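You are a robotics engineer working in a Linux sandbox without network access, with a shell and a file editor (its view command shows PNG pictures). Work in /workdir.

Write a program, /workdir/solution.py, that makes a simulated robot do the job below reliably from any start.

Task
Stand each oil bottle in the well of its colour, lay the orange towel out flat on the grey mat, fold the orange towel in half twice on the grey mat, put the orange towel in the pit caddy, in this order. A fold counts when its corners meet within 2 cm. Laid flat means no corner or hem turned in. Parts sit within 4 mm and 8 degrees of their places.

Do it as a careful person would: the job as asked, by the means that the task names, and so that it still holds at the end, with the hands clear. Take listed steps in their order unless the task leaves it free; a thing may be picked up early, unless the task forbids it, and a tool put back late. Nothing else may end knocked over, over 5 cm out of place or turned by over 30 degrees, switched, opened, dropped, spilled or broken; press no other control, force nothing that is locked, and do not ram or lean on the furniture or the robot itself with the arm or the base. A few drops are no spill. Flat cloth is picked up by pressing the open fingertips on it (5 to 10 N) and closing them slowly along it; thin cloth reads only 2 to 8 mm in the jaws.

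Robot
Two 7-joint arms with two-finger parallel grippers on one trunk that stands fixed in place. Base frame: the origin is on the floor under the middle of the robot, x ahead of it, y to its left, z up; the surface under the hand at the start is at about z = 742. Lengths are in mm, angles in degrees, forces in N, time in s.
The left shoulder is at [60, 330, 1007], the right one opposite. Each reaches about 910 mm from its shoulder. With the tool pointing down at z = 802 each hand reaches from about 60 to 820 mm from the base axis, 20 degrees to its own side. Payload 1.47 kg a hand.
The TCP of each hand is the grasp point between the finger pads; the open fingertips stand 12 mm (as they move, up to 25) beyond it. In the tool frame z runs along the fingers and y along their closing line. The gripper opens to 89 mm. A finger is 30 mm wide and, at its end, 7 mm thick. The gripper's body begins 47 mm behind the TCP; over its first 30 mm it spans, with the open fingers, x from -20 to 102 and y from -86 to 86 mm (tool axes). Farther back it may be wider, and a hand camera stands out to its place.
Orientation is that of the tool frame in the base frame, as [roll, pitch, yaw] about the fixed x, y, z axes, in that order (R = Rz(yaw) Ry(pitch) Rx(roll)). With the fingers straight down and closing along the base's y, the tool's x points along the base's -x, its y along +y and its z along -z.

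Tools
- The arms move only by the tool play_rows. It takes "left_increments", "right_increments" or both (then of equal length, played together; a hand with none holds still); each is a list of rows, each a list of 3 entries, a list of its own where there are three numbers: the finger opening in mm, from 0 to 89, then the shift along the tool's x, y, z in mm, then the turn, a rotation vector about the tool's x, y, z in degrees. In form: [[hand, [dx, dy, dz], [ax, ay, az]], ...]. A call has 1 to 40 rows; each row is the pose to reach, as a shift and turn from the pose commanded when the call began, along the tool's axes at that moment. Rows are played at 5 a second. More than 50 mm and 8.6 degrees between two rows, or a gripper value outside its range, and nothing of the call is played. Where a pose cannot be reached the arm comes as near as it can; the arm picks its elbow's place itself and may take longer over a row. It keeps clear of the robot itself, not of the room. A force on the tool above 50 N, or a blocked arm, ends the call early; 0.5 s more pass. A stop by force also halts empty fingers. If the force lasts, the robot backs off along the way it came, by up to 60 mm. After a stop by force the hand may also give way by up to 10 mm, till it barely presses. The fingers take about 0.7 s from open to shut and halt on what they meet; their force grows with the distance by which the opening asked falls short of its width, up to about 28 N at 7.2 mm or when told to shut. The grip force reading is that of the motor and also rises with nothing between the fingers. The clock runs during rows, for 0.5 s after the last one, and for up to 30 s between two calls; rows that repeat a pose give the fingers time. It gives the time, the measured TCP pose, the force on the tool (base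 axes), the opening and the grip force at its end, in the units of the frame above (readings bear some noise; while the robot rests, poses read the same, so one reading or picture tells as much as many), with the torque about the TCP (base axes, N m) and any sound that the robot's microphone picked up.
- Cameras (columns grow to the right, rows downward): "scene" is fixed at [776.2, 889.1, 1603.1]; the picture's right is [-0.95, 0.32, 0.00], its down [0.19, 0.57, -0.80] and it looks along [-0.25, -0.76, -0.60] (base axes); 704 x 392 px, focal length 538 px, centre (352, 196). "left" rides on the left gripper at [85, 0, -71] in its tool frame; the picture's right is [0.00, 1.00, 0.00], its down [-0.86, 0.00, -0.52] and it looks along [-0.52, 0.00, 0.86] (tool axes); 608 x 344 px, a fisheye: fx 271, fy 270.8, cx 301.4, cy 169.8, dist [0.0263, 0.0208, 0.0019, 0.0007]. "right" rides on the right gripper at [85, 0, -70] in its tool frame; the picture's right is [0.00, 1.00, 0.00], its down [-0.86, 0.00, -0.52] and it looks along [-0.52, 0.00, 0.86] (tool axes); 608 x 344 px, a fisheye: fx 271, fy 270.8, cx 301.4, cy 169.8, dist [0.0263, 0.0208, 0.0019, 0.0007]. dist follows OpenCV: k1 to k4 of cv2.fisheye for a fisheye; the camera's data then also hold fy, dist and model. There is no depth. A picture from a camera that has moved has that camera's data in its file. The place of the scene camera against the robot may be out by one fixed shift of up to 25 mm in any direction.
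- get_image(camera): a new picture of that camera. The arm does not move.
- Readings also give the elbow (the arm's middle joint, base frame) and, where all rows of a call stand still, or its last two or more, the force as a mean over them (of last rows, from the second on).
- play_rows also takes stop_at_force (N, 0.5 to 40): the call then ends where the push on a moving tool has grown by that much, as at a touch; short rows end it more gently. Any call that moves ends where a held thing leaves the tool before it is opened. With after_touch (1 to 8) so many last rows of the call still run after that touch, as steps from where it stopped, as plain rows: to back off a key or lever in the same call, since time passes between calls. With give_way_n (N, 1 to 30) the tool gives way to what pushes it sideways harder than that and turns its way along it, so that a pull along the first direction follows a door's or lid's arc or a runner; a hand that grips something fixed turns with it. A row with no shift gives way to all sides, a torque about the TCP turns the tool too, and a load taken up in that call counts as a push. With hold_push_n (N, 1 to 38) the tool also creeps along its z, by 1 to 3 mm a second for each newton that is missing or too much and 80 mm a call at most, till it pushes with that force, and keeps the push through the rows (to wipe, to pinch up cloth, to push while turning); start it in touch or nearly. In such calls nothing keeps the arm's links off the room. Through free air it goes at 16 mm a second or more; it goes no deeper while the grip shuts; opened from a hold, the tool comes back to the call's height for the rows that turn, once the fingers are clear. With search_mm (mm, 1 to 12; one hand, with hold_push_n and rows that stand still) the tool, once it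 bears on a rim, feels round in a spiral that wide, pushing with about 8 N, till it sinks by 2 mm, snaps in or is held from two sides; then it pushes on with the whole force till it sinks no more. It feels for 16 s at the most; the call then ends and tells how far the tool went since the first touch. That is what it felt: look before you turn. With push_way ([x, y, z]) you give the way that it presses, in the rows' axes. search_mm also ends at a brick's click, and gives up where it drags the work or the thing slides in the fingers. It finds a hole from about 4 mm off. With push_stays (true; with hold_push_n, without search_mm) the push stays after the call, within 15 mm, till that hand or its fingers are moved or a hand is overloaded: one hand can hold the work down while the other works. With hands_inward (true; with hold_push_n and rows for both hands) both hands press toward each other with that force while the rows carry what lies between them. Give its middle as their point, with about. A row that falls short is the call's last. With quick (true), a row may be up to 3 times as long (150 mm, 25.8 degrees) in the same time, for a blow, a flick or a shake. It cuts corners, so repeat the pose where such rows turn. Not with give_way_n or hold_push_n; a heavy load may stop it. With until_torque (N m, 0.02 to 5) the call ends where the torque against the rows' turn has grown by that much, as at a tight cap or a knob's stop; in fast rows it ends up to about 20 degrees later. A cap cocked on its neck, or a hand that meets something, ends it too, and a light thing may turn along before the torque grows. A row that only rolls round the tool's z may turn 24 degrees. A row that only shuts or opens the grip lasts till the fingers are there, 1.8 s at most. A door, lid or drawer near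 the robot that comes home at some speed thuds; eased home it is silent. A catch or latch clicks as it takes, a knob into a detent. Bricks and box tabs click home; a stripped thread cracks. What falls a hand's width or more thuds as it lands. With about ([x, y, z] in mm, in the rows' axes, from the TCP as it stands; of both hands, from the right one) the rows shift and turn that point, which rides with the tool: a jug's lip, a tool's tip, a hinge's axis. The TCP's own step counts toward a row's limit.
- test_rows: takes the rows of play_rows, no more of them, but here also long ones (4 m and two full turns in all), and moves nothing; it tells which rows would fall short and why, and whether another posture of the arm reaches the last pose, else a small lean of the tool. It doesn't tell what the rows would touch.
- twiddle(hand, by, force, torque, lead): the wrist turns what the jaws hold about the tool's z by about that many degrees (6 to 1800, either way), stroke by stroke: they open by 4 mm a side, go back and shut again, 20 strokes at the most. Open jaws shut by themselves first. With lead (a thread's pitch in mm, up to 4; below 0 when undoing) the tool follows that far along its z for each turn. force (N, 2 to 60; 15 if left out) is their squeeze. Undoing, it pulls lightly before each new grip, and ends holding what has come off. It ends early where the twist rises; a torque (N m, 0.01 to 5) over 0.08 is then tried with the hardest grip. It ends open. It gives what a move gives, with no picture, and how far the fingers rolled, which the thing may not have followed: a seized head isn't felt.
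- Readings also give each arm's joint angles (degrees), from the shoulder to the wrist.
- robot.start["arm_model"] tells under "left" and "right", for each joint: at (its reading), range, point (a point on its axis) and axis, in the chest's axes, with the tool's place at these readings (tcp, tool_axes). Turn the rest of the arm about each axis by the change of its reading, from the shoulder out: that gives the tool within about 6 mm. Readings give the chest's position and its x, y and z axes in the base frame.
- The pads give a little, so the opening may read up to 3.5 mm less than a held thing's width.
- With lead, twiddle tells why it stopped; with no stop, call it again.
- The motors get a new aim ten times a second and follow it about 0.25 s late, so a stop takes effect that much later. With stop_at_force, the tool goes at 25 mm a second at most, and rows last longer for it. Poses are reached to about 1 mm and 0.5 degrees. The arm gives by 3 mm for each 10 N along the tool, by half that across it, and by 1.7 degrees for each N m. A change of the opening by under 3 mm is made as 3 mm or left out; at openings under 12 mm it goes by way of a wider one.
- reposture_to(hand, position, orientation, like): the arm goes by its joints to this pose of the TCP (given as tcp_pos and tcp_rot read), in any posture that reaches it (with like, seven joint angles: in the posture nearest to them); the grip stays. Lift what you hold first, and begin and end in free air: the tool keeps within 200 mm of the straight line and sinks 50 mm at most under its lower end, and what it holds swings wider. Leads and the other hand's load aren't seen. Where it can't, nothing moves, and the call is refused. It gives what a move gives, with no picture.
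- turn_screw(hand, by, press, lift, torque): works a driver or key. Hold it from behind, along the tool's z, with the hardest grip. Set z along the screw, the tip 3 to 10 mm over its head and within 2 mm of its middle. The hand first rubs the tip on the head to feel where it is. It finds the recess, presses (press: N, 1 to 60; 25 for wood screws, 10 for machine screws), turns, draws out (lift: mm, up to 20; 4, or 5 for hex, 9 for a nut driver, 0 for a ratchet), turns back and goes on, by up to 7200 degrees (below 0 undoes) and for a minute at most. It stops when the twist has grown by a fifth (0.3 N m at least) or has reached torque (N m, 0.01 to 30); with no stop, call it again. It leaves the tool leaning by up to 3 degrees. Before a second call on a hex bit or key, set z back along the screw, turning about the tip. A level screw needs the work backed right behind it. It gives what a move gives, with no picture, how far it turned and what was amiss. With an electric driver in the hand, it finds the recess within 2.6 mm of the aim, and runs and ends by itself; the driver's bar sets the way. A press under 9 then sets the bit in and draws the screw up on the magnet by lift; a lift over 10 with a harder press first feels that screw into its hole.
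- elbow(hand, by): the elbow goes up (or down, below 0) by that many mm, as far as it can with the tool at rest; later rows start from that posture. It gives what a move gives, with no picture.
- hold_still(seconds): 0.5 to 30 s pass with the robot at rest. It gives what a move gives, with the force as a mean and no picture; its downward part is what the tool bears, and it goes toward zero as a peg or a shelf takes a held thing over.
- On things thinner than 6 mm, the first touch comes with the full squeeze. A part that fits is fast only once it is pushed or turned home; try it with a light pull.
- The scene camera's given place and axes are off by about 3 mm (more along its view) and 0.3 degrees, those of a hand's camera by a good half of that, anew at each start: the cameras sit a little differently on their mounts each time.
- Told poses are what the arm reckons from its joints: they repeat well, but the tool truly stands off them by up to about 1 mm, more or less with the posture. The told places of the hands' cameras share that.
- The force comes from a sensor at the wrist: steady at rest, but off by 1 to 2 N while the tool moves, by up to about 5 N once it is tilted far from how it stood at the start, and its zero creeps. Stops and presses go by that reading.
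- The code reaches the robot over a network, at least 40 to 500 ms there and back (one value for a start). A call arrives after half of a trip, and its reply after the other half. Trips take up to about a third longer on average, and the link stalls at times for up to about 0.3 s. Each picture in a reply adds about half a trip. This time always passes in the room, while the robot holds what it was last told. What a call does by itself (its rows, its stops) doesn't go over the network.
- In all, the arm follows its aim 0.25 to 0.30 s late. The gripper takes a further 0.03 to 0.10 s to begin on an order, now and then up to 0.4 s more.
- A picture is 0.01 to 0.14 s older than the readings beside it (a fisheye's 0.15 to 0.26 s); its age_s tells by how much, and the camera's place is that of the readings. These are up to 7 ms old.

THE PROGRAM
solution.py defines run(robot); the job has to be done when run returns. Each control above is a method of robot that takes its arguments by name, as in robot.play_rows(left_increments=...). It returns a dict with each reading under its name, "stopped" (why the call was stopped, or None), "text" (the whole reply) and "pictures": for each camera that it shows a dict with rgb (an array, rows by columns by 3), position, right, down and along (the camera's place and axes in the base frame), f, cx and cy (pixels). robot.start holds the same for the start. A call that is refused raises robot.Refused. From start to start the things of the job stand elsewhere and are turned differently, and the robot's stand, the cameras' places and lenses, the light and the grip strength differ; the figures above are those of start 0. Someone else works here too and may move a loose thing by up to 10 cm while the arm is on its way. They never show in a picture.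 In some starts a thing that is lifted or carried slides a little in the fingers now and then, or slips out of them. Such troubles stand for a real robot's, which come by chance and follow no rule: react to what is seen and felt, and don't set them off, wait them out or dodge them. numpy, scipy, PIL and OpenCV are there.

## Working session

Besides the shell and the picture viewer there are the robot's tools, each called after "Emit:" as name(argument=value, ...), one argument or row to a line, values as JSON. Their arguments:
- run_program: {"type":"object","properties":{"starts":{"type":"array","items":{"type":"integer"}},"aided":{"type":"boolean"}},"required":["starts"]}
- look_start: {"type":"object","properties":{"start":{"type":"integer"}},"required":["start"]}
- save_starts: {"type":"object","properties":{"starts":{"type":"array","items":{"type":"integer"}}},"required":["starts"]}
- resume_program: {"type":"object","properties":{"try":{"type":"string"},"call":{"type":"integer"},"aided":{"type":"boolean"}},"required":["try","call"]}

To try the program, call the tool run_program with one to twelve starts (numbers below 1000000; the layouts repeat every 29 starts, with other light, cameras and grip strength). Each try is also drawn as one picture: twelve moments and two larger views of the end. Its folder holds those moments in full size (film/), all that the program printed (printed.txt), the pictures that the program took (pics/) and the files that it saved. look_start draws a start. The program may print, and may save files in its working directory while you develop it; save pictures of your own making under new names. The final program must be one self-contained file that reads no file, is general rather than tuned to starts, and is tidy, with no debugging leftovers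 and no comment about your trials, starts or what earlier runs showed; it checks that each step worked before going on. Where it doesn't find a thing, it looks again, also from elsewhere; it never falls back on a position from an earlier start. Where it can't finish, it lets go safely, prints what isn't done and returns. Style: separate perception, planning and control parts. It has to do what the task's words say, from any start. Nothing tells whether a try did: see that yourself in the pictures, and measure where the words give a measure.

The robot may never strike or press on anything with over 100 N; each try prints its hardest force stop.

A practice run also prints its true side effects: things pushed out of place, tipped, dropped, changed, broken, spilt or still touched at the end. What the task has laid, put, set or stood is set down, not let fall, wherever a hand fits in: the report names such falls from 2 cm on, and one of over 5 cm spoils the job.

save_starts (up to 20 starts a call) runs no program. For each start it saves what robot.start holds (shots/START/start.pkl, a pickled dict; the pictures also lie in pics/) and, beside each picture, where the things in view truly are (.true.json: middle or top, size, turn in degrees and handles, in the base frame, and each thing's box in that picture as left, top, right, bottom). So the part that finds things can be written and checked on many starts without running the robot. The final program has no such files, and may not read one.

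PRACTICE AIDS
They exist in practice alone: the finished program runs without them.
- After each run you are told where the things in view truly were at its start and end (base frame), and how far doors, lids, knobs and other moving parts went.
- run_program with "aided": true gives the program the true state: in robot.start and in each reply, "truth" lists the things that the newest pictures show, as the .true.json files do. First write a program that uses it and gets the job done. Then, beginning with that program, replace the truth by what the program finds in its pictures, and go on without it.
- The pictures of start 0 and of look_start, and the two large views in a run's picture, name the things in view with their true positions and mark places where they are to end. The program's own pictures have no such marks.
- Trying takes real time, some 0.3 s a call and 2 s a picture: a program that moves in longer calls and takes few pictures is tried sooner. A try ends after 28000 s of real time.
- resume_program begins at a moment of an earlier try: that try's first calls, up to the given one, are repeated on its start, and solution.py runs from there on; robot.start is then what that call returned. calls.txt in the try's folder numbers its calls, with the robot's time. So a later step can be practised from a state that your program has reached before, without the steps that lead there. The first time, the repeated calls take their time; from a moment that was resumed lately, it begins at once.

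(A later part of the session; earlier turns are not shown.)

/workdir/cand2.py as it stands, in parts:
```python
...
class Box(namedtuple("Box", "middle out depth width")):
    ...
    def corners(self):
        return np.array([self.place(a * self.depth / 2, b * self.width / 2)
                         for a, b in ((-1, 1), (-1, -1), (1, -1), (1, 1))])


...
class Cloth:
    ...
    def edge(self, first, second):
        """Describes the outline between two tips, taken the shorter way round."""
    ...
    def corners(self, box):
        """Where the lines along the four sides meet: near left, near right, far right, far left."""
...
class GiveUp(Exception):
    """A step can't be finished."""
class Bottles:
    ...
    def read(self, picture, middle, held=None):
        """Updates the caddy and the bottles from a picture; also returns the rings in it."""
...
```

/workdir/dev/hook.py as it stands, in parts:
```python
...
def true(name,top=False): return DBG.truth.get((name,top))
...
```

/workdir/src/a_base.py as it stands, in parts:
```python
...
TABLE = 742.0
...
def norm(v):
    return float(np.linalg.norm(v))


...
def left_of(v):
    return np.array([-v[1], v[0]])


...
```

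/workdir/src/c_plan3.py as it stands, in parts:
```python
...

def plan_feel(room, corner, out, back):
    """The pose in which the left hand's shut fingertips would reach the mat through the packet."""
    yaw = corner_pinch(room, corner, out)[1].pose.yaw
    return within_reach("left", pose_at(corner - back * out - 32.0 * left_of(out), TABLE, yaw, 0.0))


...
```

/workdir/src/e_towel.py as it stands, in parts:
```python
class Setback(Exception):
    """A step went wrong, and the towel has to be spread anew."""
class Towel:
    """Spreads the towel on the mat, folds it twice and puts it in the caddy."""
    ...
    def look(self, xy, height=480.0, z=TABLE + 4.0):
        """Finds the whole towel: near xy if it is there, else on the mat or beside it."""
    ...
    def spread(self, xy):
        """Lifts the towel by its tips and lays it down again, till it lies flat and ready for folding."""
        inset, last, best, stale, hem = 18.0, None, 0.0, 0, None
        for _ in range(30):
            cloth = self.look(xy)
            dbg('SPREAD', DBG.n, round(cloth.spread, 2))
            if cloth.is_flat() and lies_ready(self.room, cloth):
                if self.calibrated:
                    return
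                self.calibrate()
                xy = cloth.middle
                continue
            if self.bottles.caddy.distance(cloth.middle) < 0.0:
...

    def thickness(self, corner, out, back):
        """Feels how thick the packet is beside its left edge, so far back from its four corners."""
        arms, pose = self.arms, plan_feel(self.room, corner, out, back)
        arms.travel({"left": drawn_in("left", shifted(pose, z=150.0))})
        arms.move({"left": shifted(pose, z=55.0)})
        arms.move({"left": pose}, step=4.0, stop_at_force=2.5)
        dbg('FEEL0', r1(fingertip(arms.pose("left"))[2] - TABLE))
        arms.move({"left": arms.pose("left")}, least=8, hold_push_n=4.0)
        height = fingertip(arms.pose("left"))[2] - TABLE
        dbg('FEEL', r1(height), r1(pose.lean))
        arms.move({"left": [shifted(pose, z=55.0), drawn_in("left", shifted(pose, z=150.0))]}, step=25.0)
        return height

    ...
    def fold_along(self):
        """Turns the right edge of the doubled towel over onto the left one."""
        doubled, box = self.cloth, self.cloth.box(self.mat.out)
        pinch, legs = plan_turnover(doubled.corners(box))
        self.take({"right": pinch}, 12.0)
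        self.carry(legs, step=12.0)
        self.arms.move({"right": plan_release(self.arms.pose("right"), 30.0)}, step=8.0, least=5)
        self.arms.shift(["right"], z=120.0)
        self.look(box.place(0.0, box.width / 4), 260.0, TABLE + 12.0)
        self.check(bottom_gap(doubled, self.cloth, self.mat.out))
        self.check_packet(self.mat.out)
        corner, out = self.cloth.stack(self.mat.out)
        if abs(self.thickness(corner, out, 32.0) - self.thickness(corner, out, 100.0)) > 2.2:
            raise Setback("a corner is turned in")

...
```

View /workdir/pics/a.png

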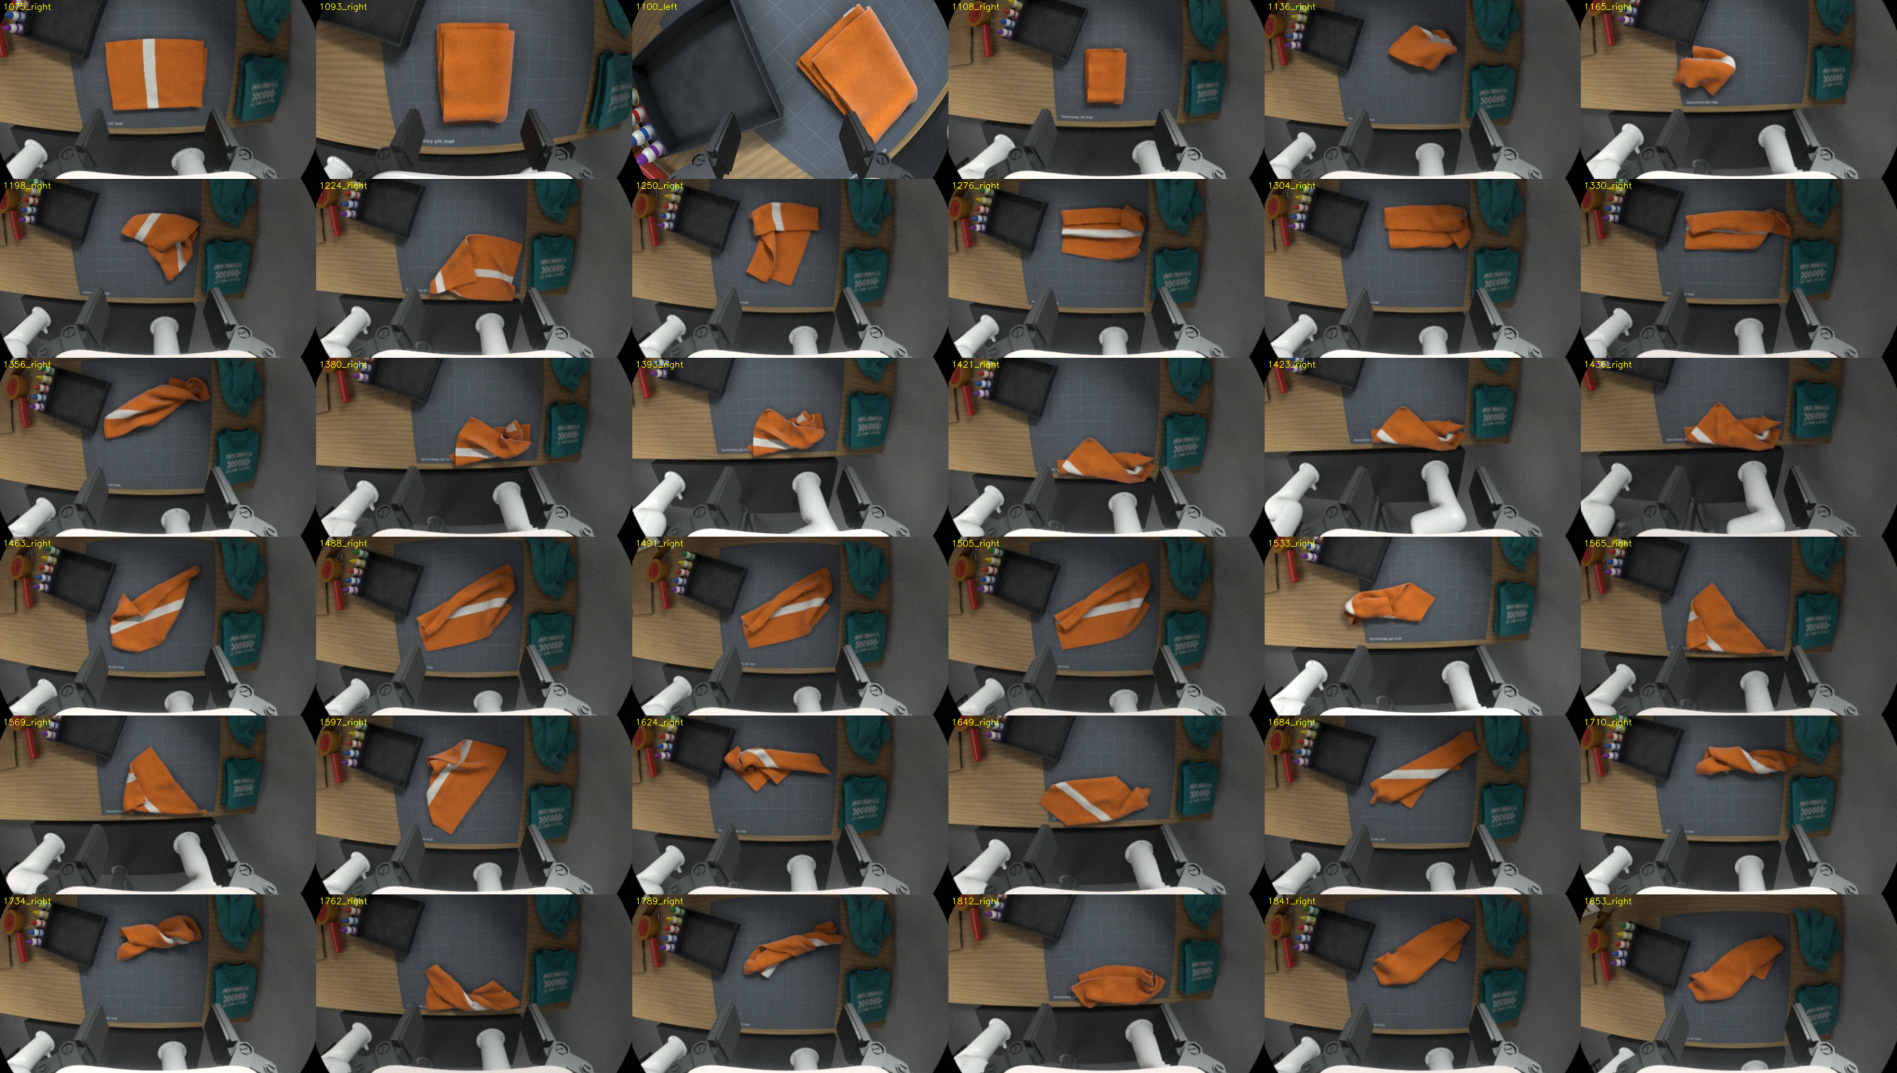

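```bash
cd /workdir && ls runs | tail -45 | tr '\n' ' '; echo; grep -rl "FEEL" runs/*/*.txt | tail -50 | tr '\n' ' '; cat dev/hook.py; sed -n 1,60p dev/z_rec.py
```

```text
087_start688240 087_start755787 087_start853159 087_start880499 087_start883704 087_start923985 087_start975839 087_start977820 088_start823078 089_start364900 089_start407097 089_start445912 089_start476152 089_start499312 089_start57441 089_start747442 089_start760842 089_start76573 089_start871333 089_start891185 089_start974817 090_start157537 090_start268972 090_start292537 090_start308186 090_start54959 090_start620297 090_start68324 090_start755776 090_start843256 090_start925958 090_start961977 090_start981623 091_start140375 091_start218954 091_start281741 091_start380369 091_start501331 091_start555555 091_start751518 091_start820767 091_start841955 091_start965163 091_start971199 091_start975704 
runs/088_start823078/log.txt runs/089_start364900/log.txt runs/089_start407097/log.txt runs/089_start445912/log.txt runs/089_start476152/log.txt runs/089_start499312/log.txt runs/089_start57441/log.txt runs/089_start747442/log.txt runs/089_start760842/log.txt runs/089_start76573/log.txt runs/089_start871333/log.txt runs/089_start891185/log.txt runs/089_start974817/log.txt 

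# ---- development hook (not part of the final program)
import pickle as _pk
class DBG: n=0; truth={}; log=open('log.txt','w')
def dbg(*a): print(*a,file=DBG.log,flush=True)
def true(name,top=False): return DBG.truth.get((name,top))
def r1(v): return np.round(np.asarray(v,float),1).tolist()
class _Robot:
    def __init__(s,r):
        s._r=r; s.start=r.start; s.Refused=r.Refused
        DBG.truth.update({(t['name'],'top' in t):t for t in r.start.get('truth') or []})
    def get_image(s,**k):
        x=s._r.get_image(**k); s.t=x.get('truth') or []
        DBG.truth.update({(t['name'],'top' in t):t for t in s.t}); return x
    def __getattr__(s,n):
        f=getattr(s._r,n)
        def g(**k):
            x=f(**k); hs=[h for h in HANDS if h+'_increments' in k or k.get('hand')==h]
            o={a:b for a,b in k.items() if 'increments' not in a and a not in('position','orientation','like','hand')}
            dbg(f"   . {x['time']} {n[:4]}",*[f"{h[0]}{len(k.get(h+'_increments',[]))} {r1(x[h+'_tcp_pos'])} F{x[h+'_force']} w{x[h+'_gripper_width']}/{x[h+'_grasp_force']} q{np.round(x[h+'_joint angles']).astype(int).tolist()} e{np.int32(x[h+'_elbow']).tolist()}" for h in hs],o or '',(x['stopped'] or '').replace('the commanded pose','')[:150],('|'+x['text'][-400:] if 'search_mm' in k else ''),*[l for l in x['text'].splitlines() if 'sound' in l or 'thud' in l or 'short' in l])
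            return x
        return g
_pic=Arms.picture
def _picture(self,hand):
    p=_pic(self,hand); DBG.n+=1
    _pk.dump({'pic':p,'truth':self.robot.t,'tool':tuple(self.pose(hand)),'hand':hand,'width':self.width(hand)},open(f'v_{DBG.n:02d}_{hand}.pkl','wb'))
    t=[t for t in self.robot.t if t['name']=='orange towel']
    dbg(f'pic {DBG.n} {hand}',*([np.int32(t[0]['own_corners']).tolist(),t[0]['lies_open']] if t else []))
    return p
Arms.picture=_picture
_play=Arms.play
def _p(self,rows,**o):
    ok=_play(self,rows,**o)
    for h,q in rows[-1].items():
        e=self.pose(h).pos-q.pos; a=np.degrees((self.turn(h).inv()*rotation(q)).magnitude())
        if ok and not o and (norm(e)>8 or a>3): dbg('   !! off',h,r1(e),round(a,1),'stretch',round(stretch(h,q)),'roll',round(roll(h,q)))
    return ok
Arms.play=_p
_run=run
def run(robot): _run(_Robot(robot))

import json
REC=open('rec.txt','w')
def cs(): return np.array(true('orange towel')['own_corners'],float)
def rec(kind,**k):
    if not true('orange towel'): return
    print(json.dumps(dict(kind=kind,n=DBG.n,**{a:(np.round(b,1).tolist() if isinstance(b,(np.ndarray,float,np.floating)) else b) for a,b in k.items()},P={})),file=REC,flush=True)
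def order():
    c=cs(); o=sorted(range(4),key=lambda i:c[i,0]); a,d=sorted(o[:2],key=lambda i:-c[i,1]); b,cc=sorted(o[2:],key=lambda i:-c[i,1]); return [a,b,cc,d]
def worst(): return max(norm((a-b)[:2]) for a,b in combinations(cs(),2))
_fa,_ck,_cp,_th,_dr=Towel.fold_across,Towel.check,Towel.check_packet,Towel.thickness,Towel.draw
def fa(T):
    T.stage='one'
    if true('orange towel'): T.ids=order(); rec('flat',ids=T.ids,c=cs()[T.ids],pics=0,t=T.arms.reading['time'])
    print(f"\n[{T.arms.reading['time']:.0f}]",end=' ')
    _fa(T)
def cp(T,out):
    T.stage='two' if out is T.mat.out else 'stow'; T.out=out; print(T.stage,end=' '); _cp(T,out)
def ck(T,gap):
    w=''
    if true('orange towel'):
        c=cs()[T.ids]; rec(T.stage,ids=T.ids,c=c,gap=float(gap),**(dict(inw=np.array(heading(T.out)),out=np.array(heading(T.out))) if T.stage=='stow' else {}))
        w='/%.0f'%(max(norm((c[0]-c[1])[:2]),norm((c[2]-c[3])[:2])) if T.stage=='one' else worst())
    print(f'{gap:.1f}{w}',end=' '); T.stage='close'; _ck(T,gap)
def th(T,*a):
    h=_th(T,*a); print(f'h{h:.1f}',end=' '); return h
Towel.fold_across,Towel.check,Towel.check_packet,Towel.thickness=fa,ck,cp,th
```

```bash
cd /workdir && cat src/b_see2.py src/d_ctl.py src/f_run.py
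```

```text
# ------------------------------------------------------------------------ mat and towel

class Mat(namedtuple("Mat", "middle out")):
    """`out` runs along the mat's sides, away from the robot."""

    @property
    def left(self):
        return left_of(self.out)

    def place(self, depth, side):
        """The place `depth` behind the mat's front edge and `side` to the left of its middle."""
        return self.middle + (depth - MAT_SIZE[0] / 2) * self.out + side * self.left

    def depth(self, xy):
        return (xy - self.middle) @ self.out + MAT_SIZE[0] / 2

    def side(self, xy):
        return (xy - self.middle) @ self.left

    def margin(self, points):
        """How far the outermost of some points lies inside the mat."""
        offsets = np.abs((np.asarray(points) - self.middle) @ np.transpose([self.out, self.left]))
        return float((MAT_SIZE / 2 - offsets).min())


def find_mat(picture, middle):
    """The rectangle of the mat's size that is grey inside its edge and wood outside it."""
    plan = Plan(picture, middle, 600.0, TABLE, 3.0)
    red, _, blue = cv2.split(plan.rgb)
    warmth = np.clip(((red - blue) / (red + blue + 0.02) - 0.06) / 0.06, -1, 1) * plan.seen
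    grid = np.dstack(np.mgrid[-122:123, -122:123] * plan.step)
    best, mat = 0.3, None
    for angle in range(-44, 45, 2):
        axes = np.transpose([way(angle), way(angle + 90)])
        beyond = (np.abs(grid @ axes) - MAT_SIZE / 2).max(2)
        outside, inside = (beyond > 0) & (beyond < 15), (beyond < 0) & (beyond > -15)
        kernel = np.float32(outside / outside.sum() - inside / inside.sum()) / 2
        fit = cv2.filter2D(np.float32(warmth), -1, kernel, borderType=cv2.BORDER_CONSTANT)
        if fit.max() > best:
            best = fit.max()
            mat = Mat(plan.place(*np.unravel_index(fit.argmax(), fit.shape)), way(angle))
    return mat


Tip = namedtuple("Tip", "xy inward angle to_stripe index")
Edge = namedtuple("Edge", "length bulge stripe_off stripe_slant")
Edge.__doc__ = """A piece of the outline: how far it strays from its chord, how far from its middle
the stripe runs into it, and by how many degrees the stripe is out of square there."""


class Box(namedtuple("Box", "middle out depth width")):
    def place(self, depth, side):
        """The place so far behind the middle and to the left of it."""
        return self.middle + depth * self.out + side * left_of(self.out)

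    @property
    def corners(self):
        return np.array([self.place(a * self.depth / 2, b * self.width / 2)
                         for a, b in ((-1, 1), (-1, -1), (1, -1), (1, 1))])


def fit_line(points):
    """A point on the line through points, and its direction."""
    return points.mean(0), np.linalg.svd(points - points.mean(0), full_matrices=False)[2][0]


def crossing(a, b):
    return a[0] + a[1] * (left_of(b[1]) @ (b[0] - a[0])) / (left_of(b[1]) @ a[1])


class Cloth:
    """The towel's outline, counterclockwise with a point every PITCH mm."""

    PITCH = 2.0

    def __init__(self, plan, mask, white):
        contour = max(cv2.findContours(mask, cv2.RETR_EXTERNAL, cv2.CHAIN_APPROX_NONE)[0], key=len)
        points = plan.origin + plan.step * contour[:, 0, ::-1]
        points = np.mean([np.roll(points, k, 0) for k in range(-2, 3)], axis=0)
        if cv2.contourArea(np.float32(points), True) < 0:
            points = points[::-1]
        run = np.cumsum(np.linalg.norm(points - np.roll(points, 1, 0), axis=1))
        marks = np.arange(run[0], run[-1], self.PITCH)
        self.outline = np.transpose([np.interp(marks, run, column) for column in points.T])
        self.picture = plan.picture
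        self.area = cv2.contourArea(np.float32(self.outline))
        self.spread = self.area / (TOWEL_LENGTH * TOWEL_WIDTH)
        self.middle = plan.xy[mask > 0].mean(0)
        tangent = np.roll(self.outline, -3, 0) - np.roll(self.outline, 3, 0)
        normal = tangent[:, ::-1] * [-1, 1] / np.linalg.norm(tangent, axis=1)[:, None].clip(1e-6)
        self.stripe = plan.xy[cv2.erode(np.uint8(white), plan.disc(3.0)) > 0]
        self.whole = plan.at(plan.seen, self.outline - 5.0 * normal).min() > 0.5

    def run(self, first, last):
        """Indices of the outline from one index to another."""
        count = len(self.outline)
        return (first + np.arange((last - first) % count + 1)) % count

    def tips(self):
        """The corners of the outline, in their order along it."""
        ahead = np.roll(self.outline, -11, 0) - self.outline
        behind = np.roll(self.outline, 11, 0) - self.outline
        angles = np.degrees(np.arctan2(behind[:, 1], behind[:, 0])
                            - np.arctan2(ahead[:, 1], ahead[:, 0])) % 360
        least = np.min([np.roll(angles, k) for k in range(-9, 10)], axis=0)
        return [Tip(self.outline[i], unit(unit(ahead[i]) + unit(behind[i])), angles[i],
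                    np.linalg.norm(self.stripe - self.outline[i], axis=1).min(initial=200.0), i)
                for i in np.flatnonzero((angles == least) & (angles < 145))]

    def edge(self, first, second):
        """Describes the outline between two tips, taken the shorter way round."""
        points = self.outline[min(self.run(first.index, second.index),
                                  self.run(second.index, first.index), key=len)]
        along, length = unit(second.xy - first.xy), norm(second.xy - first.xy)
        bulge = np.abs((points - first.xy) @ left_of(along)).max()
        gaps = np.linalg.norm(self.stripe[:, None] - points[::3], axis=2).min(1, initial=99.0)
        if not (gaps < 8.0).any():
            return Edge(length, bulge, None, None)
        end = np.median(self.stripe[gaps < 8.0], axis=0)
        near = self.stripe[np.linalg.norm(self.stripe - end, axis=1) < 70.0]
        slant = np.degrees(np.arcsin(min(abs(unit(near.mean(0) - end) @ along), 1.0)))
        return Edge(length, bulge, (end - first.xy) @ along - length / 2, slant)

    def lengthwise(self, a, b):
        """How nearly (0 to 1) the stripe runs along the line between two places; 0 if it hardly shows."""
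        if len(self.stripe) < 300:
            return 0.0
        middle, along = fit_line(self.stripe)
        spreads = ((self.stripe - middle) @ np.transpose([along, left_of(along)])).std(0)
        return float(along @ unit(a - b)) ** 2 if spreads[0] > max(30.0, 2.2 * spreads[1]) else 0.0

    def is_flat(self):
        """Whether the outline has the towel's full size and four square corners."""
        box = self.box(way(0.0))
        tips = np.array([tip.xy for tip in self.tips() if tip.angle < 120.0] or [self.middle])
        gaps = np.linalg.norm(tips[:, None] - box.corners, axis=2).min(0)
        return (self.spread > 0.965 and gaps.max() < 24.0 and max(box.depth, box.width) > TOWEL_LENGTH
                and min(box.depth, box.width) > TOWEL_WIDTH - 7.0)

    def corners(self, box):
        """Where the lines along the four sides meet: near left, near right, far right, far left."""
        ends, lines = box.corners, []
        for start, end in zip(ends, np.roll(ends, -1, 0)):
            along, across = ((self.outline - start) @ axis for axis in (unit(end - start), left_of(unit(end - start))))
            points = self.outline[(np.abs(along / norm(end - start) - 0.5) < 0.36) & (np.abs(across) < 40.0)]
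            lines.append(fit_line(points if len(points) > 10 else np.array([start, end])))
        return np.array([crossing(lines[k - 1], lines[k]) for k in range(4)])

    def stack(self, out):
        """Where the packet's outermost layers end at its far left corner, and the direction of its long sides."""
        box = self.box(out)
        near_left, _, far_right, far_left = self.corners(box)
        out = unit(unit(far_left - near_left) + left_of(unit(far_right - far_left)) + box.out)
        return self.outermost(far_left, out), out

    def outermost(self, xy, out):
        """The corner of the outline's part near a place: as far out and to the left as that part reaches."""
        axes, distances = np.array([out, left_of(out)]), np.linalg.norm(self.outline - xy, axis=1)
        return ((self.outline[distances < distances.min() + 47.0] @ axes.T).max(0) - MARGIN) @ axes

    def side(self, xy, direction):
        """How far the outline lies from a place inside it, and the way that it runs there, clockwise."""
        ahead, beside = ((self.outline - xy) @ axis for axis in (direction, left_of(direction)))
        along = fit_line(self.outline[(ahead > 0.0) & (np.abs(beside) < 50.0)])[1]
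        return np.median(ahead[(ahead > 0.0) & (np.abs(beside) < 20.0)]), along * np.sign(left_of(along) @ direction)

    def box(self, out):
        """The least rectangle round the outline; its `out` is the side nearest to that given."""
        angle = cv2.minAreaRect(np.float32(self.outline))[2]
        out = max((way(angle + 90 * k) for k in range(4)), key=lambda side: side @ out)
        axes = np.array([out, left_of(out)])
        low, high = np.percentile(self.outline @ axes.T, [2, 98], axis=0)
        return Box((low + high) / 2 @ axes, out, *(high - low))


def find_towel(picture, middle, z=TABLE + 4.0):
    """The largest orange patch, with the white stripe that runs through it."""
    plan = Plan(picture, middle, 480.0, z, 1.25)
    red, green, _ = cv2.split(plan.rgb)
    tint = cv2.GaussianBlur((red - green) / (red + green + 0.04), (0, 0), 0.8)
    vivid = (tint > 0.175) & (plan.saturation > 0.55) & plan.seen
    overexposed = (red > 0.98) & (np.abs(plan.hue - 30.0) < 7.0) & (plan.saturation > 0.6) & plan.seen
    core = np.uint8(vivid & (np.abs(plan.hue - 23.0) < 9.0) | overexposed)
    core = cv2.morphologyEx(core, cv2.MORPH_OPEN, plan.disc(4.0))
    count, labels = cv2.connectedComponents(cv2.dilate(core, plan.disc(22.0)))
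    areas = np.bincount(labels[core > 0], minlength=count) * plan.step ** 2
    reds = np.bincount(labels[vivid & (np.abs(wrap(plan.hue)) < 8.0)], minlength=count)
    areas[reds * plan.step ** 2 > 0.15 * areas] = 0.0        # the tape gun's roll has a red hub
    if areas.max() < 9000.0:
        return None
    near = labels == areas.argmax()
    core = near & (core > 0)
    orange = near & ((tint > 0.62 * np.median(tint[core])) & (plan.hue > 8.0) & (plan.hue < 40.0) | overexposed)
    orange = cv2.morphologyEx(np.uint8(orange & plan.seen), cv2.MORPH_OPEN, plan.disc(2.5))
    between = cv2.morphologyEx(orange, cv2.MORPH_CLOSE, plan.disc(45.0)) > 0
    level = cv2.blur(green * core, (91, 91)) / cv2.blur(np.float32(core), (91, 91)).clip(1e-3)
    pale = plan.saturation < 0.3
    beside = np.uint8(pale & (green > np.minimum(1.6 * level, 0.92))) & cv2.dilate(orange, plan.disc(34.0))
    white = (between & pale & (green > 1.25 * level)) | (cv2.morphologyEx(beside, cv2.MORPH_OPEN, plan.disc(2.5)) > 0)
    mask = cv2.morphologyEx(orange | np.uint8(white), cv2.MORPH_CLOSE, plan.disc(4.0))
    return Cloth(plan, mask, white)


def mount_error(views):
    """The turn of a camera on its mount that makes two views of the flat towel agree."""
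    middles, shifts = [], []
    for cloth in views:
        middles.append(cloth.corners(cloth.box(way(0.0))).mean(0))
        ray = [*middles[-1], TABLE + 4.0] - cloth.picture["position"]
        swept = np.radians(np.cross([cloth.picture["right"], cloth.picture["down"]], ray))
        shifts.append(swept[:, :2] - np.outer(swept[:, 2], ray[:2] / ray[2]))
    return np.linalg.lstsq((shifts[0] - shifts[1]).T, middles[1] - middles[0], rcond=None)[0]


def halving_gap(cloth, out):
    """About how far apart the corners of the doubled towel are: layers that are out of line make
    its outline longer, wider or less square."""
    box = cloth.box(out)
    _, _, far_right, far_left = cloth.corners(box)
    return max(0.8 * (norm(far_left - far_right) - TOWEL_WIDTH), 2.0 * abs(box.depth - TOWEL_LENGTH / 2 - 5.0),
               390.0 * (1.0 - cloth.area / (box.depth * box.width)))


def packet_gap(cloth, out):
    """The same for the towel that is folded twice."""
    box = cloth.box(out)
    return max(1.08 * abs(box.depth - TOWEL_LENGTH / 2), 1.02 * abs(box.width - TOWEL_WIDTH / 2),
               180.0 * (1.0 - cloth.area / (box.depth * box.width)))


def bottom_gap(doubled, packet, out):
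    """How far the packet overhangs its hidden bottom corner. That lies a towel's width from the
    far right corner that the doubled towel had."""
    _, _, far_right, far_left = doubled.corners(doubled.box(out))
    bottom = far_right + (TOWEL_WIDTH - 2.0 * MARGIN) * unit(far_left - far_right)
    corner, out = packet.stack(out)
    return float(np.hypot((corner - bottom) @ left_of(out), 6.0))


def inner_edge(picture, corner, along, inward, runs):
    """How far inside the packet's corner the innermost of its layers ends, on the side that runs
    `along` from there. Each layer's edge shows as a straight step in the shade."""
    depths, runs = np.arange(-8.0, 40.0, 0.5), np.arange(*runs)
    slopes, steps = np.linspace(-0.25, 0.25, 11), []
    for slope in slopes:
        xy = (corner + runs[:, None, None] * along
              + (depths + slope * (runs - runs.mean())[:, None])[..., None] * inward)
        rgb, seen = sample(picture, np.dstack([xy, np.full(xy.shape[:2], TABLE + PACKET_HEIGHT)]))
        shade = cv2.GaussianBlur(np.log(rgb[..., 0] + 2.0 * rgb[..., 1] + 0.05), (0, 0), 1.8, sigmaY=1.0)
        steps.append(np.abs((np.gradient(shade, 0.5, axis=1) * seen).mean(0)))
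    step = np.max(steps, axis=0)
    peaks = np.flatnonzero((step > 0.045) & (step == cv2.dilate(step, np.ones((7, 1))).ravel()))
    if not len(peaks):
        return 0.0
    return depths[peaks[-1]] - slopes[np.argmax(steps, axis=0)[peaks[-1]]] * (runs.mean() - 8.0)


def top_gap(picture, corner, out):
    """How far the top layer's corner is from the outermost ones, in a close picture of the packet."""
    return float(np.hypot(inner_edge(picture, corner, -out, -left_of(out), (14.0, 48.0)) + 1.5,
                          inner_edge(picture, corner, -left_of(out), -out, (24.0, 62.0)) + 2.0))
# ======================================================================================
# Control
# ======================================================================================

class Arms:
    """Plays poses on the robot and keeps its latest readings."""

    def __init__(self, robot):
        self.robot = robot
        self.reading = robot.start
        self.mat = None
        self.mount_error = {hand: np.zeros(2) for hand in HANDS}
        self.grip = {hand: 0.0 if robot.start[hand + "_grasp_force"] > 10 else self.width(hand)
                     for hand in HANDS}

    def turn(self, hand):
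        return Rotation.from_euler("xyz", self.reading[hand + "_tcp_rot"], degrees=True)

    def pose(self, hand):
        return pose_from(self.reading[hand + "_tcp_pos"], self.turn(hand), self.grip[hand])

    def width(self, hand):
        return float(self.reading[hand + "_gripper_width"])

    def force(self, hand):
        return np.array(self.reading[hand + "_force"], float)

    def play(self, rows, **options):
        """One call: `rows` holds, for each row, the poses by hand. True if it ran to its end."""
        for hand in rows[0]:
            back, start = self.turn(hand).inv(), self.pose(hand).pos
            options[hand + "_increments"] = [
                [float(np.clip(row[hand].grip, 0.0, OPEN)),
                 back.apply(row[hand].pos - start).tolist(),
                 (back * rotation(row[hand])).as_rotvec(degrees=True).tolist()] for row in rows]
        self.reading = self.robot.play_rows(**options)
        self.grip.update({hand: pose.grip for hand, pose in rows[-1].items()})
        return not self.reading["stopped"]

    def elbow_room(self):
        """How far the right elbow is from the wall beside the mat."""
        return self.mat.side(np.array(self.reading["right_elbow"][:2])) - WALL if self.mat else np.inf

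    def rows_at_once(self, rows):
        """How many rows fit in one call. The right elbow moves no faster than its wrist, and is
        looked after before it can get to the wall."""
        if "right" not in rows[0]:
            return 40
        wrists = [wrist_of("right", pose)[0] for pose in [self.pose("right")] + [row["right"] for row in rows]]
        path = np.cumsum(np.linalg.norm(np.diff(wrists, axis=0), axis=1))
        return int(np.clip((path < self.elbow_room()).sum(), 1, 40))

    def move(self, goals, step=45.0, least=1, rest=0, **options):
        """Takes hands through poses, in step with each other. True if nothing stopped them.

        `goals` gives a pose or a list of poses by hand, `step` the longest row, `least` the
        fewest rows from one pose to the next, and `rest` the rows of standing still at the end.
        """
        goals = {hand: [goal] if isinstance(goal, Pose) else list(goal)
                 for hand, goal in goals.items()}
        legs = [{hand: poses[min(i, len(poses) - 1)] for hand, poses in goals.items()}
                for i in range(max(map(len, goals.values())))]
        for _ in range(40):
            if "right" in goals and not options and self.elbow_room() < 80.0:
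                self.reading = self.robot.elbow(hand="right", by=200.0)
            start, rows, leg_of_row = {hand: self.pose(hand) for hand in goals}, [], []
            for number, leg in enumerate(legs):
                count = max(least, *(rows_needed(h, start[h], leg[h], step) for h in leg))
                rows += [{h: blend(h, start[h], leg[h], k / count) for h in leg}
                         for k in range(1, count + 1)]
                leg_of_row += [number] * count
                start = leg
            count = self.rows_at_once(rows)
            if len(rows) <= count:
                return self.play((rows + rows[-1:] * rest)[:40], **options)
            if not self.play(rows[:count], **options):
                break
            legs = legs[leg_of_row[count]:]
        return False

    def travel(self, goals, rest=0):
        """Takes hands to poses through free air, each keeping out of the other's way."""
        legs = plan_travel({hand: self.pose(hand) for hand in HANDS}, goals)
        for leg in legs:
            self.move(leg, rest=rest if leg is legs[-1] else 0)
        for hand, goal in goals.items():
            if goal.pos[2] > TABLE + 220.0:
                self.straighten(hand)

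    def shift(self, hands, xy=(0.0, 0.0), z=0.0, **options):
        return self.move({hand: shifted(self.pose(hand), xy, z) for hand in hands}, **options)

    def set_grip(self, hands, grip, least=1, **options):
        return self.move({hand: self.pose(hand)._replace(grip=grip) for hand in hands},
                         least=least, **options)

    def wait(self, seconds):
        self.reading = self.robot.hold_still(seconds=seconds)

    def unwind(self, hand, pose):
        """Goes to a pose by the joints, ending with the elbow up and the wrist unwound."""
        side = -1.0 if hand == "left" else 1.0
        like = [side * bearing(hand, pose.pos), 10, 0, 100, 0, 80, -side * roll(hand, pose)]
        try:
            self.reading = self.robot.reposture_to(
                hand=hand, position=pose.pos.tolist(), like=like,
                orientation=rotation(pose).as_euler("xyz", degrees=True).tolist())
        except self.robot.Refused:
            self.move({hand: pose})

    def straighten(self, hand):
        """Unwinds an arm, in free air, whose elbow has wandered aside or whose joints have turned over."""
        pose, joints = self.pose(hand), self.reading[hand + "_joint angles"]
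        swung = joints[0] - (-1.0 if hand == "left" else 1.0) * heading(wrist_of(hand, pose)[0])
        if abs(wrap(swung)) > 10.0 or abs(joints[2]) > 20.0:
            self.unwind(hand, pose)

    def picture(self, hand):
        picture = dict(self.robot.get_image(camera=hand)["pictures"][hand])
        for key in ("position", "right", "down", "along"):
            picture[key] = np.array(picture[key], float)
        picture = remounted(picture, self.mount_error[hand])
        picture["rgb"] = np.ascontiguousarray(picture["rgb"], np.uint8)
        picture["covered"] = gripper_mask(picture, self.pose(hand)._replace(grip=self.width(hand)))
        return picture

    def look(self, hand, pose):
        """Goes to a pose, lets the picture catch up, and takes it."""
        self.travel({hand: pose}, rest=2)
        return self.picture(hand)




def clear_hands(arms):
    """Lowers whatever the hands still hold, lets go of it and takes them away."""
    for hand in HANDS:
        if arms.grip[hand] <= GENTLE and arms.width(hand) > 1.5:
            arms.shift([hand], z=TABLE - arms.pose(hand).pos[2], step=5.0, stop_at_force=3.0)
            arms.set_grip([hand], 56.0, least=3)
        if arms.pose(hand).pos[2] < TABLE + 150.0:
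            arms.move({hand: drawn_in(hand, shifted(arms.pose(hand), z=150.0))}, step=25.0)
    arms.travel({hand: rest_pose(hand) for hand in HANDS})


def run(robot):
    arms = Arms(robot)
    bottles = Bottles(arms)
    towel = Towel(arms, bottles)
    for hand in reversed(HANDS):
        arms.unwind(hand, rest_pose(hand))
    try:
        bottles.stand_all()
        towel.find_mat()
        towel.put_away()
        bottles.stand_all()
    except (GiveUp, robot.Refused) as reason:
        steps = [] if bottles.caddy and not bottles.left_to_do() else ["standing the bottles in their wells"]
        steps += ["laying the towel flat", "folding it twice", "putting it in the caddy"][towel.steps_done:]
        print(f"Not done: {', '.join(steps) or 'the last look at the bottles'} ({reason}).")
    clear_hands(arms)
```

```bash
cd /workdir && for d in runs/088_* runs/089_*; do echo "== $(basename $d)"; tr '\n' ' ' < $d/printed.txt | cut -c1-700; echo; done; for d in runs/08[3-7]_*; do grep -o "h[0-9.]* h[0-9.]* [a-z]* [0-9./]*" $d/printed.txt | tr '\n' ';'; done
```

```text
== 088_start823078
[[520.0, -125.0, 765.0], [528.0, -133.0, 747.0], [515.0, -118.0, 748.0], [478.0, -169.0, 754.0]] thick 16.800038077167756 (0, -40) 15.3 (-70, 0) 13.5 (-70, -40) 12.9 (60, 0) -0.6 [[522.0, -125.0, 760.0], [527.0, -132.0, 746.0], [514.0, -117.0, 747.0], [477.0, -168.0, 754.0]] 

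== 089_start364900
 [406] 14.0/16 two 17.2/18 18.9/18  [915] 12.3/17 two 19.6/24  [1310] 12.5/10 two 17.5/26 3.5/26 h14.4 h13.9 stow 16.2/25 1.8/25 

== 089_start407097
 [291] 14.5/18 two 10.1/16 14.5/16 h13.9 h13.2 stow 17.2/27 27.9/27  [778] 37.0/36  [988] 11.9/23 two 12.8/21 19.5/21  [1411] 13.8/14 two 12.9/14 17.1/14 h12.8 h12.4 stow 17.0/11 16.2/11 

== 089_start445912
 [366] 13.6/18 two 8.3/14 14.1/14 h13.6 h13.0 stow 17.9/15 16.9/15 

== 089_start476152
 [284] 11.8/23 two 13.9/25 25.3/25  [789] 22.7/21  [999] 12.7/19 two 11.7/22 20.9/22  [1420] 11.8/15 two 15.1/15 15.1/15 h13.0 h12.9 stow 14.4/14 16.4/14 

== 089_start499312
 [333] 8.5/9 two 12.1/13 13.5/13 h12.6 h12.8 stow 14.2/13 16.8/13 

== 089_start57441
 [387] 13.0/18 two 13.0/22 11.0/22 h14.0 h13.1 stow 22.4/21  [1386] 12.8/16 two 23.0/99  [1802] 17.8/14 two 11.9/19 6.6/19 h14.1 h13.4 stow 25.8/31  [2219] 12.3/21 two 15.2/21 22.4/21  [2662] 18.3/22  [3581] 19.2/22  [4347] 12.0/16 two 14.4/18 16.9/18 h14.2 h14.5 stow 19.4/19  [4738] 13.6/17 two 18.9/22 25.8/22  [5338] 14.3/12 two 17.2/21 11.9/21 h14.6 h13.9 stow 23.5/15  [5728] 12.6/13 two 19.7/23 22.9/23  [6239] 12.1/14 two 18.6/15 13.9/15 h15.0 h14.8 stow 19.9/19 17.1/19 

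== 089_start747442
 [409] 12.3/14 two 17.3/16 15.3/16 h13.3 h12.9 stow 17.9/20 16.8/20 

== 089_start760842
 [454] 13.6/21 two 13.2/20 22.3/20  [1642] 10.4/21 two 16.9/18 19.1/18  [2062] 15.0/15 two 13.6/13 9.8/13 h14.2 h13.3 stow 19.1/15  [2505] 11.4/14 two 17.0/23 16.2/23 h13.1 h13.3 stow 19.7/25  [2920] 10.9/14 two 12.0/14 12.3/14 h13.9 h13.5 stow 15.2/18 15.9/18 

== 089_start76573
 [331] 18.0/21  [596] 12.8/14 two 13.9/17 12.3/17 h13.8 h13.2 stow 10.0/11 13.9/11 

== 089_start871333
 [1053] 19.4/24  [1418] 15.7/19 two 15.4/15 18.5/15  [1964] 13.4/8 two 18.9/16  [2362] 14.7/21 two 11.5/16 15.7/16 h12.1 h11.9 stow 19.8/18  [2851] 14.2/19 two 13.9/16 9.6/16 h12.4 h12.4 stow 17.3/14 9.1/14 

== 089_start891185
 [336] 11.5/18 two 15.3/20 18.6/20  [1290] 8.0/14 two 12.2/19 23.2/19  [1734] 11.1/14 two 15.7/13 10.1/13 h13.4 h13.8 stow 16.9/16 13.8/16 

== 089_start974817
 [316] 13.8/17 two 15.4/16 11.6/16 h13.9 h13.6 stow 17.6/17 13.2/17 
```

```bash
cd /workdir && cat src/a_base.py | sed -n 1,75p; python3 - <<'E'
import cv2,numpy as np
a=cv2.imread('runs/091_start751518/pics/1116_left.png'); b=cv2.imread('runs/091_start751518/pics/1111_right.png'); c=cv2.imread('runs/091_start751518/pics/1155_left.png')
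f=lambda im,x0,y0,w,h,s: cv2.resize(im[y0:y0+h,x0:x0+w],None,fx=s,fy=s,interpolation=cv2.INTER_CUBIC)
cv2.imwrite('pics/a.png',np.hstack([f(a,300,0,280,290,2.5),f(b,200,10,200,290,2.5),f(c,230,54,260,290,2.5)]))
E
```

```text
"""Stands the oil bottles in their wells, spreads and folds the towel, and puts it in the caddy.

The file has five parts: geometry, perception, planning, control and the steps of the job.
Lengths are in mm, angles in degrees, forces in N; places are in the robot's base frame.
"""
from collections import namedtuple
from contextlib import suppress
from itertools import combinations, permutations, product

import cv2
import numpy as np
from scipy.spatial.transform import Rotation

# The robot
HANDS = ("left", "right")
SHOULDER = {"left": np.array([60.0, 330.0, 1007.0]), "right": np.array([60.0, -330.0, 1007.0])}
WRIST_TO_TCP = 247.0
WRIST_OFFSET = 76.0
FULL_STRETCH = 640.0            # shoulder to wrist, with the elbow not quite straight
EASY_STRETCH = 625.0
ELBOW_ROOM = 300.0              # a wrist nearer to its shoulder drives the elbow back
CAMERA_IN_TOOL = np.array([85.0, 0.0, -71.0])
CLEAR_VIEW = 21.0               # from the tool's z to the middle of what the fingers leave free
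TIP = 25.0                      # how far the nearly shut fingertips stand beyond the TCP
OPEN = 89.0

# The things
TABLE = 742.0
HUES = {"red": 4.0, "yellow": 54.0, "green": 135.0, "blue": 218.0, "purple": 283.0}
RIM = 776.5                     # height of the rings on the wells
WELL_PITCH = 35.5
WELLS_TO_TRAY = 135.0           # from the row of wells to the middle of the tray
CADDY_SIZE = (274.0, 184.0)
WELLS_TO_MIDDLE = 115.0
FLOOR = 744.5                   # floor of the tray and of the wells
BOTTLE_RADIUS = 13.0
BOTTLE_HEIGHT = 95.0
CAP_HEIGHT = 78.0               # middle of the cap over the bottle's foot
FOOT_HIDDEN = 1.3               # the foot's rounded edge looks this much farther off than it is
MAT_SIZE = np.array([494.0, 474.0])
TOWEL_LENGTH, TOWEL_WIDTH = 372.0, 257.0
CARRY = 1135.0                  # height of fingertips that carry the hanging towel
FRONT = 45.0                    # how far behind the mat's front edge the towel is laid
WIDE_HOLD = 285.0               # hands farther apart than this don't hold a short hem
DIAGONAL_HOLD = 348.0           # nor, beyond this, a long one
RIGHT_LIMIT = -260.0            # other things lie to the right of this, from the mat's middle
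WALL = -340.0                   # and the right elbow meets the wall here
MARGIN = 3.0                    # the towel's outline looks this much larger than it is
PACKET = np.array([194.0, 136.0])       # the towel, folded twice
PACKET_HEIGHT = 20.0
NEAT = 18.0                     # corners that seem this close are surely within the 20 allowed
BESIDE = 9.0                    # from an edge to the finger that is set down beside it
SCOOP = 8.0                     # how much further a hand leans as it shuts on an edge
GENTLE = 12.0                   # an opening that holds the packet without shifting its layers
CORNER_BITE = 57.0              # how much of the packet's edge the hand takes to carry it
RIDGE_SKEW = 4.5                # how far out of square the ridge of the first fold is pinched
RIDGE_BEYOND = 1.5              # and how far beyond the towel's middle
DOUBLING_LEANS = (65.0, 0.0)    # of the left and the right hand, as the two halves touch down
TRAIL_SLANT = 30.0              # how far hands that spread the towel lean toward each other
TRAIL_SKEW = 25.0               # and how far askew they lay a wide hold


# ======================================================================================
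# Geometry
# ======================================================================================

Pose = namedtuple("Pose", "pos yaw lean grip")
Pose.__doc__ = """A pose of a hand: the tool points down with its camera toward the heading
`yaw`; then the fingers swing out along the level vector `lean`, by its length in degrees."""


def pose_at(xy, z, yaw, grip, lean=(0.0, 0.0)):
    return Pose(np.array([xy[0], xy[1], z], float), float(yaw), np.array(lean, float), float(grip))
```

View /workdir/pics/a.png

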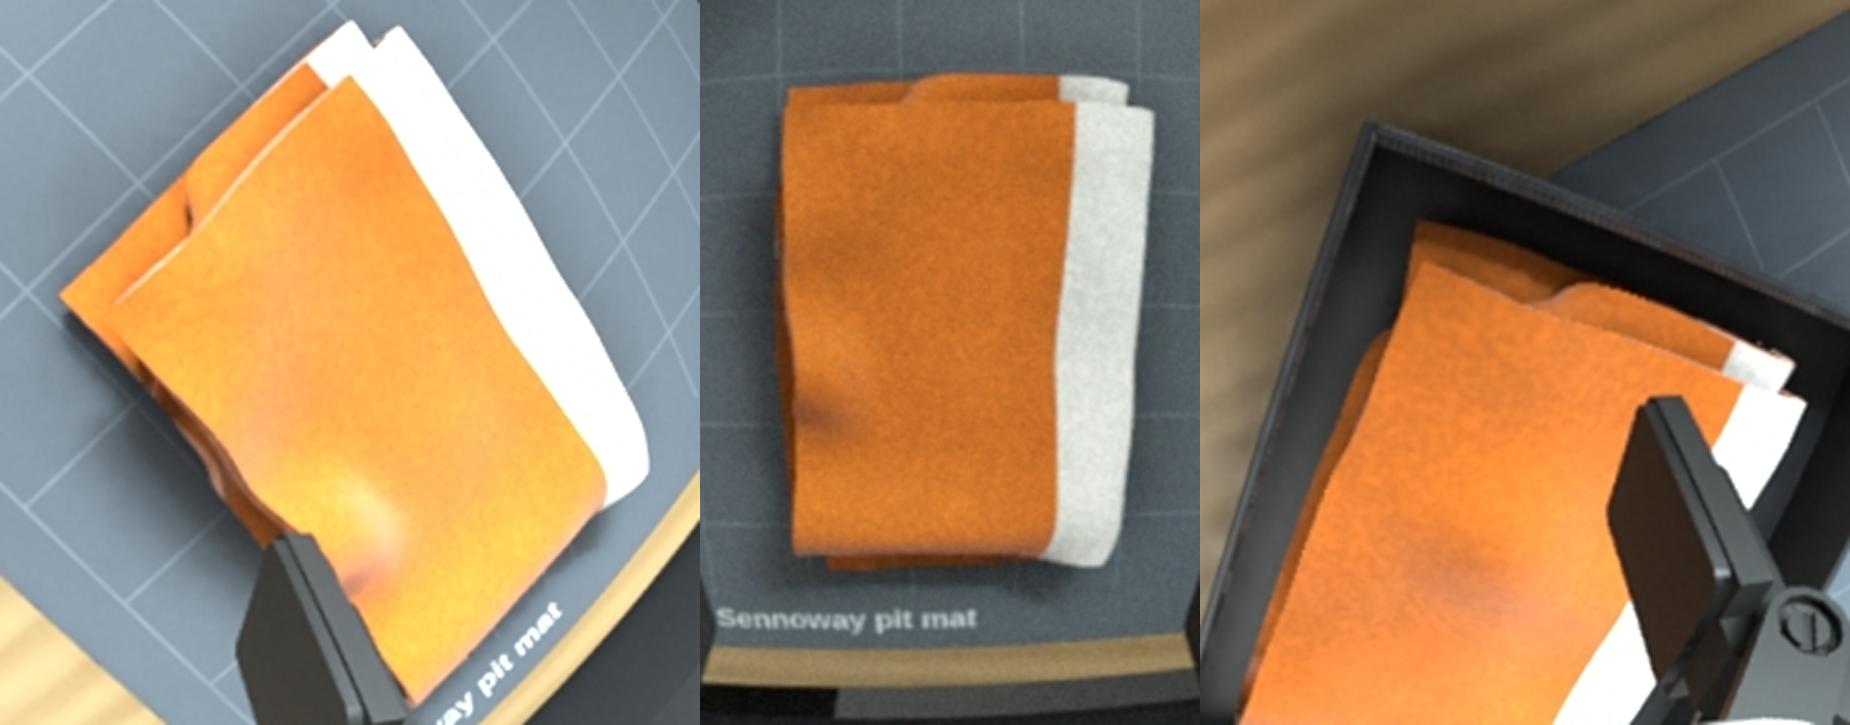

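```bash
cd /workdir && cp -r src src_bak10 && python3 - <<'E'
import re
p='src/c_plan3.py'; s=open(p).read()
s=s.replace('''def plan_feel(room, corner, out, back):''','''def plan_feel(room, corner, out, back, inside):''')
s=s.replace("corner - back * out - 32.0 * left_of(out), TABLE","corner - back * out - inside * left_of(out), TABLE")
open(p,'w').write(s)
p='src/e_towel.py'; s=open(p).read()
s=s.replace('''    def thickness(self, corner, out, back):
        """Feels how thick the packet is beside its left edge, so far back from its four corners."""
        arms, pose = self.arms, plan_feel(self.room, corner, out, back)''','''    def thickness(self, corner, out, spot):
        """Feels how thick the packet is at a spot, so far back from its four corners and in from its left edge."""
        arms, pose = self.arms, plan_feel(self.room, corner, out, *spot)''')
s=s.replace('''        if abs(self.thickness(corner, out, 32.0) - self.thickness(corner, out, 100.0)) > 2.2:
            raise Setback("a corner is turned in")''','''        if np.ptp([self.thickness(corner, out, spot) for spot in FEEL_SPOTS]) > EVEN:
            raise Setback("a corner or a hem is turned in")''')
s=s.replace("for _ in range(30):\n            cloth = self.look(xy)","for _ in range(70):\n            cloth = self.look(xy)")
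open(p,'w').write(s)
p='src/a_base.py'; s=open(p).read()
s=s.replace('''BESIDE = 9.0 ''','''FEEL_SPOTS = ((32.0, 32.0), (100.0, 32.0), (70.0, 85.0))
EVEN = 2.2                      # a packet whose thickness varies more than this has a fifth layer somewhere
BESIDE = 9.0 ''')
open(p,'w').write(s)
E
cat > dev/z_feel.py <<'E'

class Done(Exception): pass
def cs(): return np.array(true('orange towel')['own_corners'],float)
def worst(): return max(norm((a-b)[:2]) for a,b in combinations(cs(),2))
FEEL_SPOTS=((32.,32.),(100.,32.),(70.,85.),(120.,85.),(32.,90.),(-45.,50.))
_th=Towel.thickness; _lk=Towel.look
def th(T,c,o,s):
    h=_th(T,c,o,s); print(f'{h:.1f}',end=' ',flush=True)
    if s==FEEL_SPOTS[-1]: raise GiveUp('test end')
    return h
def lk(T,*a):
    if T.steps_done==0 and T.arms.reading['time']>440: raise GiveUp('late')
    return _lk(T,*a)
def ck(T,gap): print(f'g{gap:.1f}/{worst():.0f}',end=' ')
Towel.thickness,Towel.look,Towel.check=th,lk,ck
E
cat build.sh final.sh; sh build.sh src/f_run.py dev/hook.py dev/z_feel.py; python3 -c "import solution"; for d in runs/090_*; do echo "$(basename $d) $(tr '\n' ' ' < $d/printed.txt | cut -c1-60) $(tail -1 $d/calls.txt)"; done; for d in runs/091_*; do echo "$(basename $d) $(tail -1 $d/calls.txt)"; done
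```

```text
cd /workdir; cat src/a_base.py src/b*.py src/c*.py src/d*.py src/e*.py "$@" > solution.py; python3 -m pyflakes solution.py 2>/dev/null | head; python3 -c "import ast;ast.parse(open('solution.py').read())"
# builds solution.py without development lines
cat src/a_base.py src/b*.py src/c*.py src/d*.py src/e*.py src/f*.py | grep -v '^ *dbg(' > solution.py
python -c "import ast;ast.parse(open('solution.py').read())"; grep -n "dbg\|DBG\|P\['" solution.py
090_start157537 e before [2.2, 5.6] mount [-0.27  0.33] [462] 6.0/30 e [-0.2 719 1283.4 s play_rows
090_start268972 e before [3.7, 2.3] mount [0.37 0.71] [188] 2.5/0 e [7.2, -3 578 1310.1 s play_rows
090_start292537 e before [1.4, 6.1] mount [-0.13  0.35] [365] 2.5/0 e [0.1,  724 1279.4 s play_rows
090_start308186 e before [-0.5, 1.4] mount [0.18 0.28] [319] 2.5/0 e [1.0, - 590 1300.5 s play_rows
090_start54959 e before [3.2, 0.5] mount [-0.2   0.15] [576] 2.5/0 e [1.1,  637 1260.9 s play_rows
090_start620297 e before [1.2, 3.1] mount [0.13 0.26] [218] 6.0/30 e [1.9, 1 652 1304.5 s play_rows
090_start68324 e before [4.0, 1.5] mount [-0.16  0.12] [238] 6.0/30 e [2.5, 576 1294.0 s play_rows
090_start755776 e before [-1.6, 2.4] mount [0.18 0.34] [232] 2.5/30 e [0.0,  517 1255.3 s reposture_to
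090_start843256 e before [-1.0, -3.9] mount [0.18 0.03] [189] 2.5/30 e [0.6, 896 1295.6 s play_rows
090_start925958 e before [-0.5, 5.9] mount [0.09 0.23] [388] 6.0/30 e [-0.1, 656 1302.3 s play_rows
090_start961977 e before [4.3, -0.7] mount [-0.32  0.02] [253] 2.5/0 e [1.0, 619 1336.4 s play_rows
090_start981623 e before [5.0, -3.5] mount [-0.28  0.16] [393] 2.5/0 e [2.2, 611 1287.7 s play_rows
091_start140375 348 616.2 s play_rows
091_start218954 882 1677.5 s reposture_to
091_start281741 363 635.5 s play_rows
091_start380369 789 1818.1 s play_rows
091_start501331 290 524.5 s reposture_to
091_start555555 1795 3835.0 s reposture_to
091_start751518 1085 2530.2 s reposture_to
091_start820767 1907 3159.6 s play_rows
091_start841955 510 977.8 s play_rows
091_start965163 336 596.2 s play_rows
091_start971199 578 1131.4 s play_rows
091_start975704 577 1185.9 s play_rows
```

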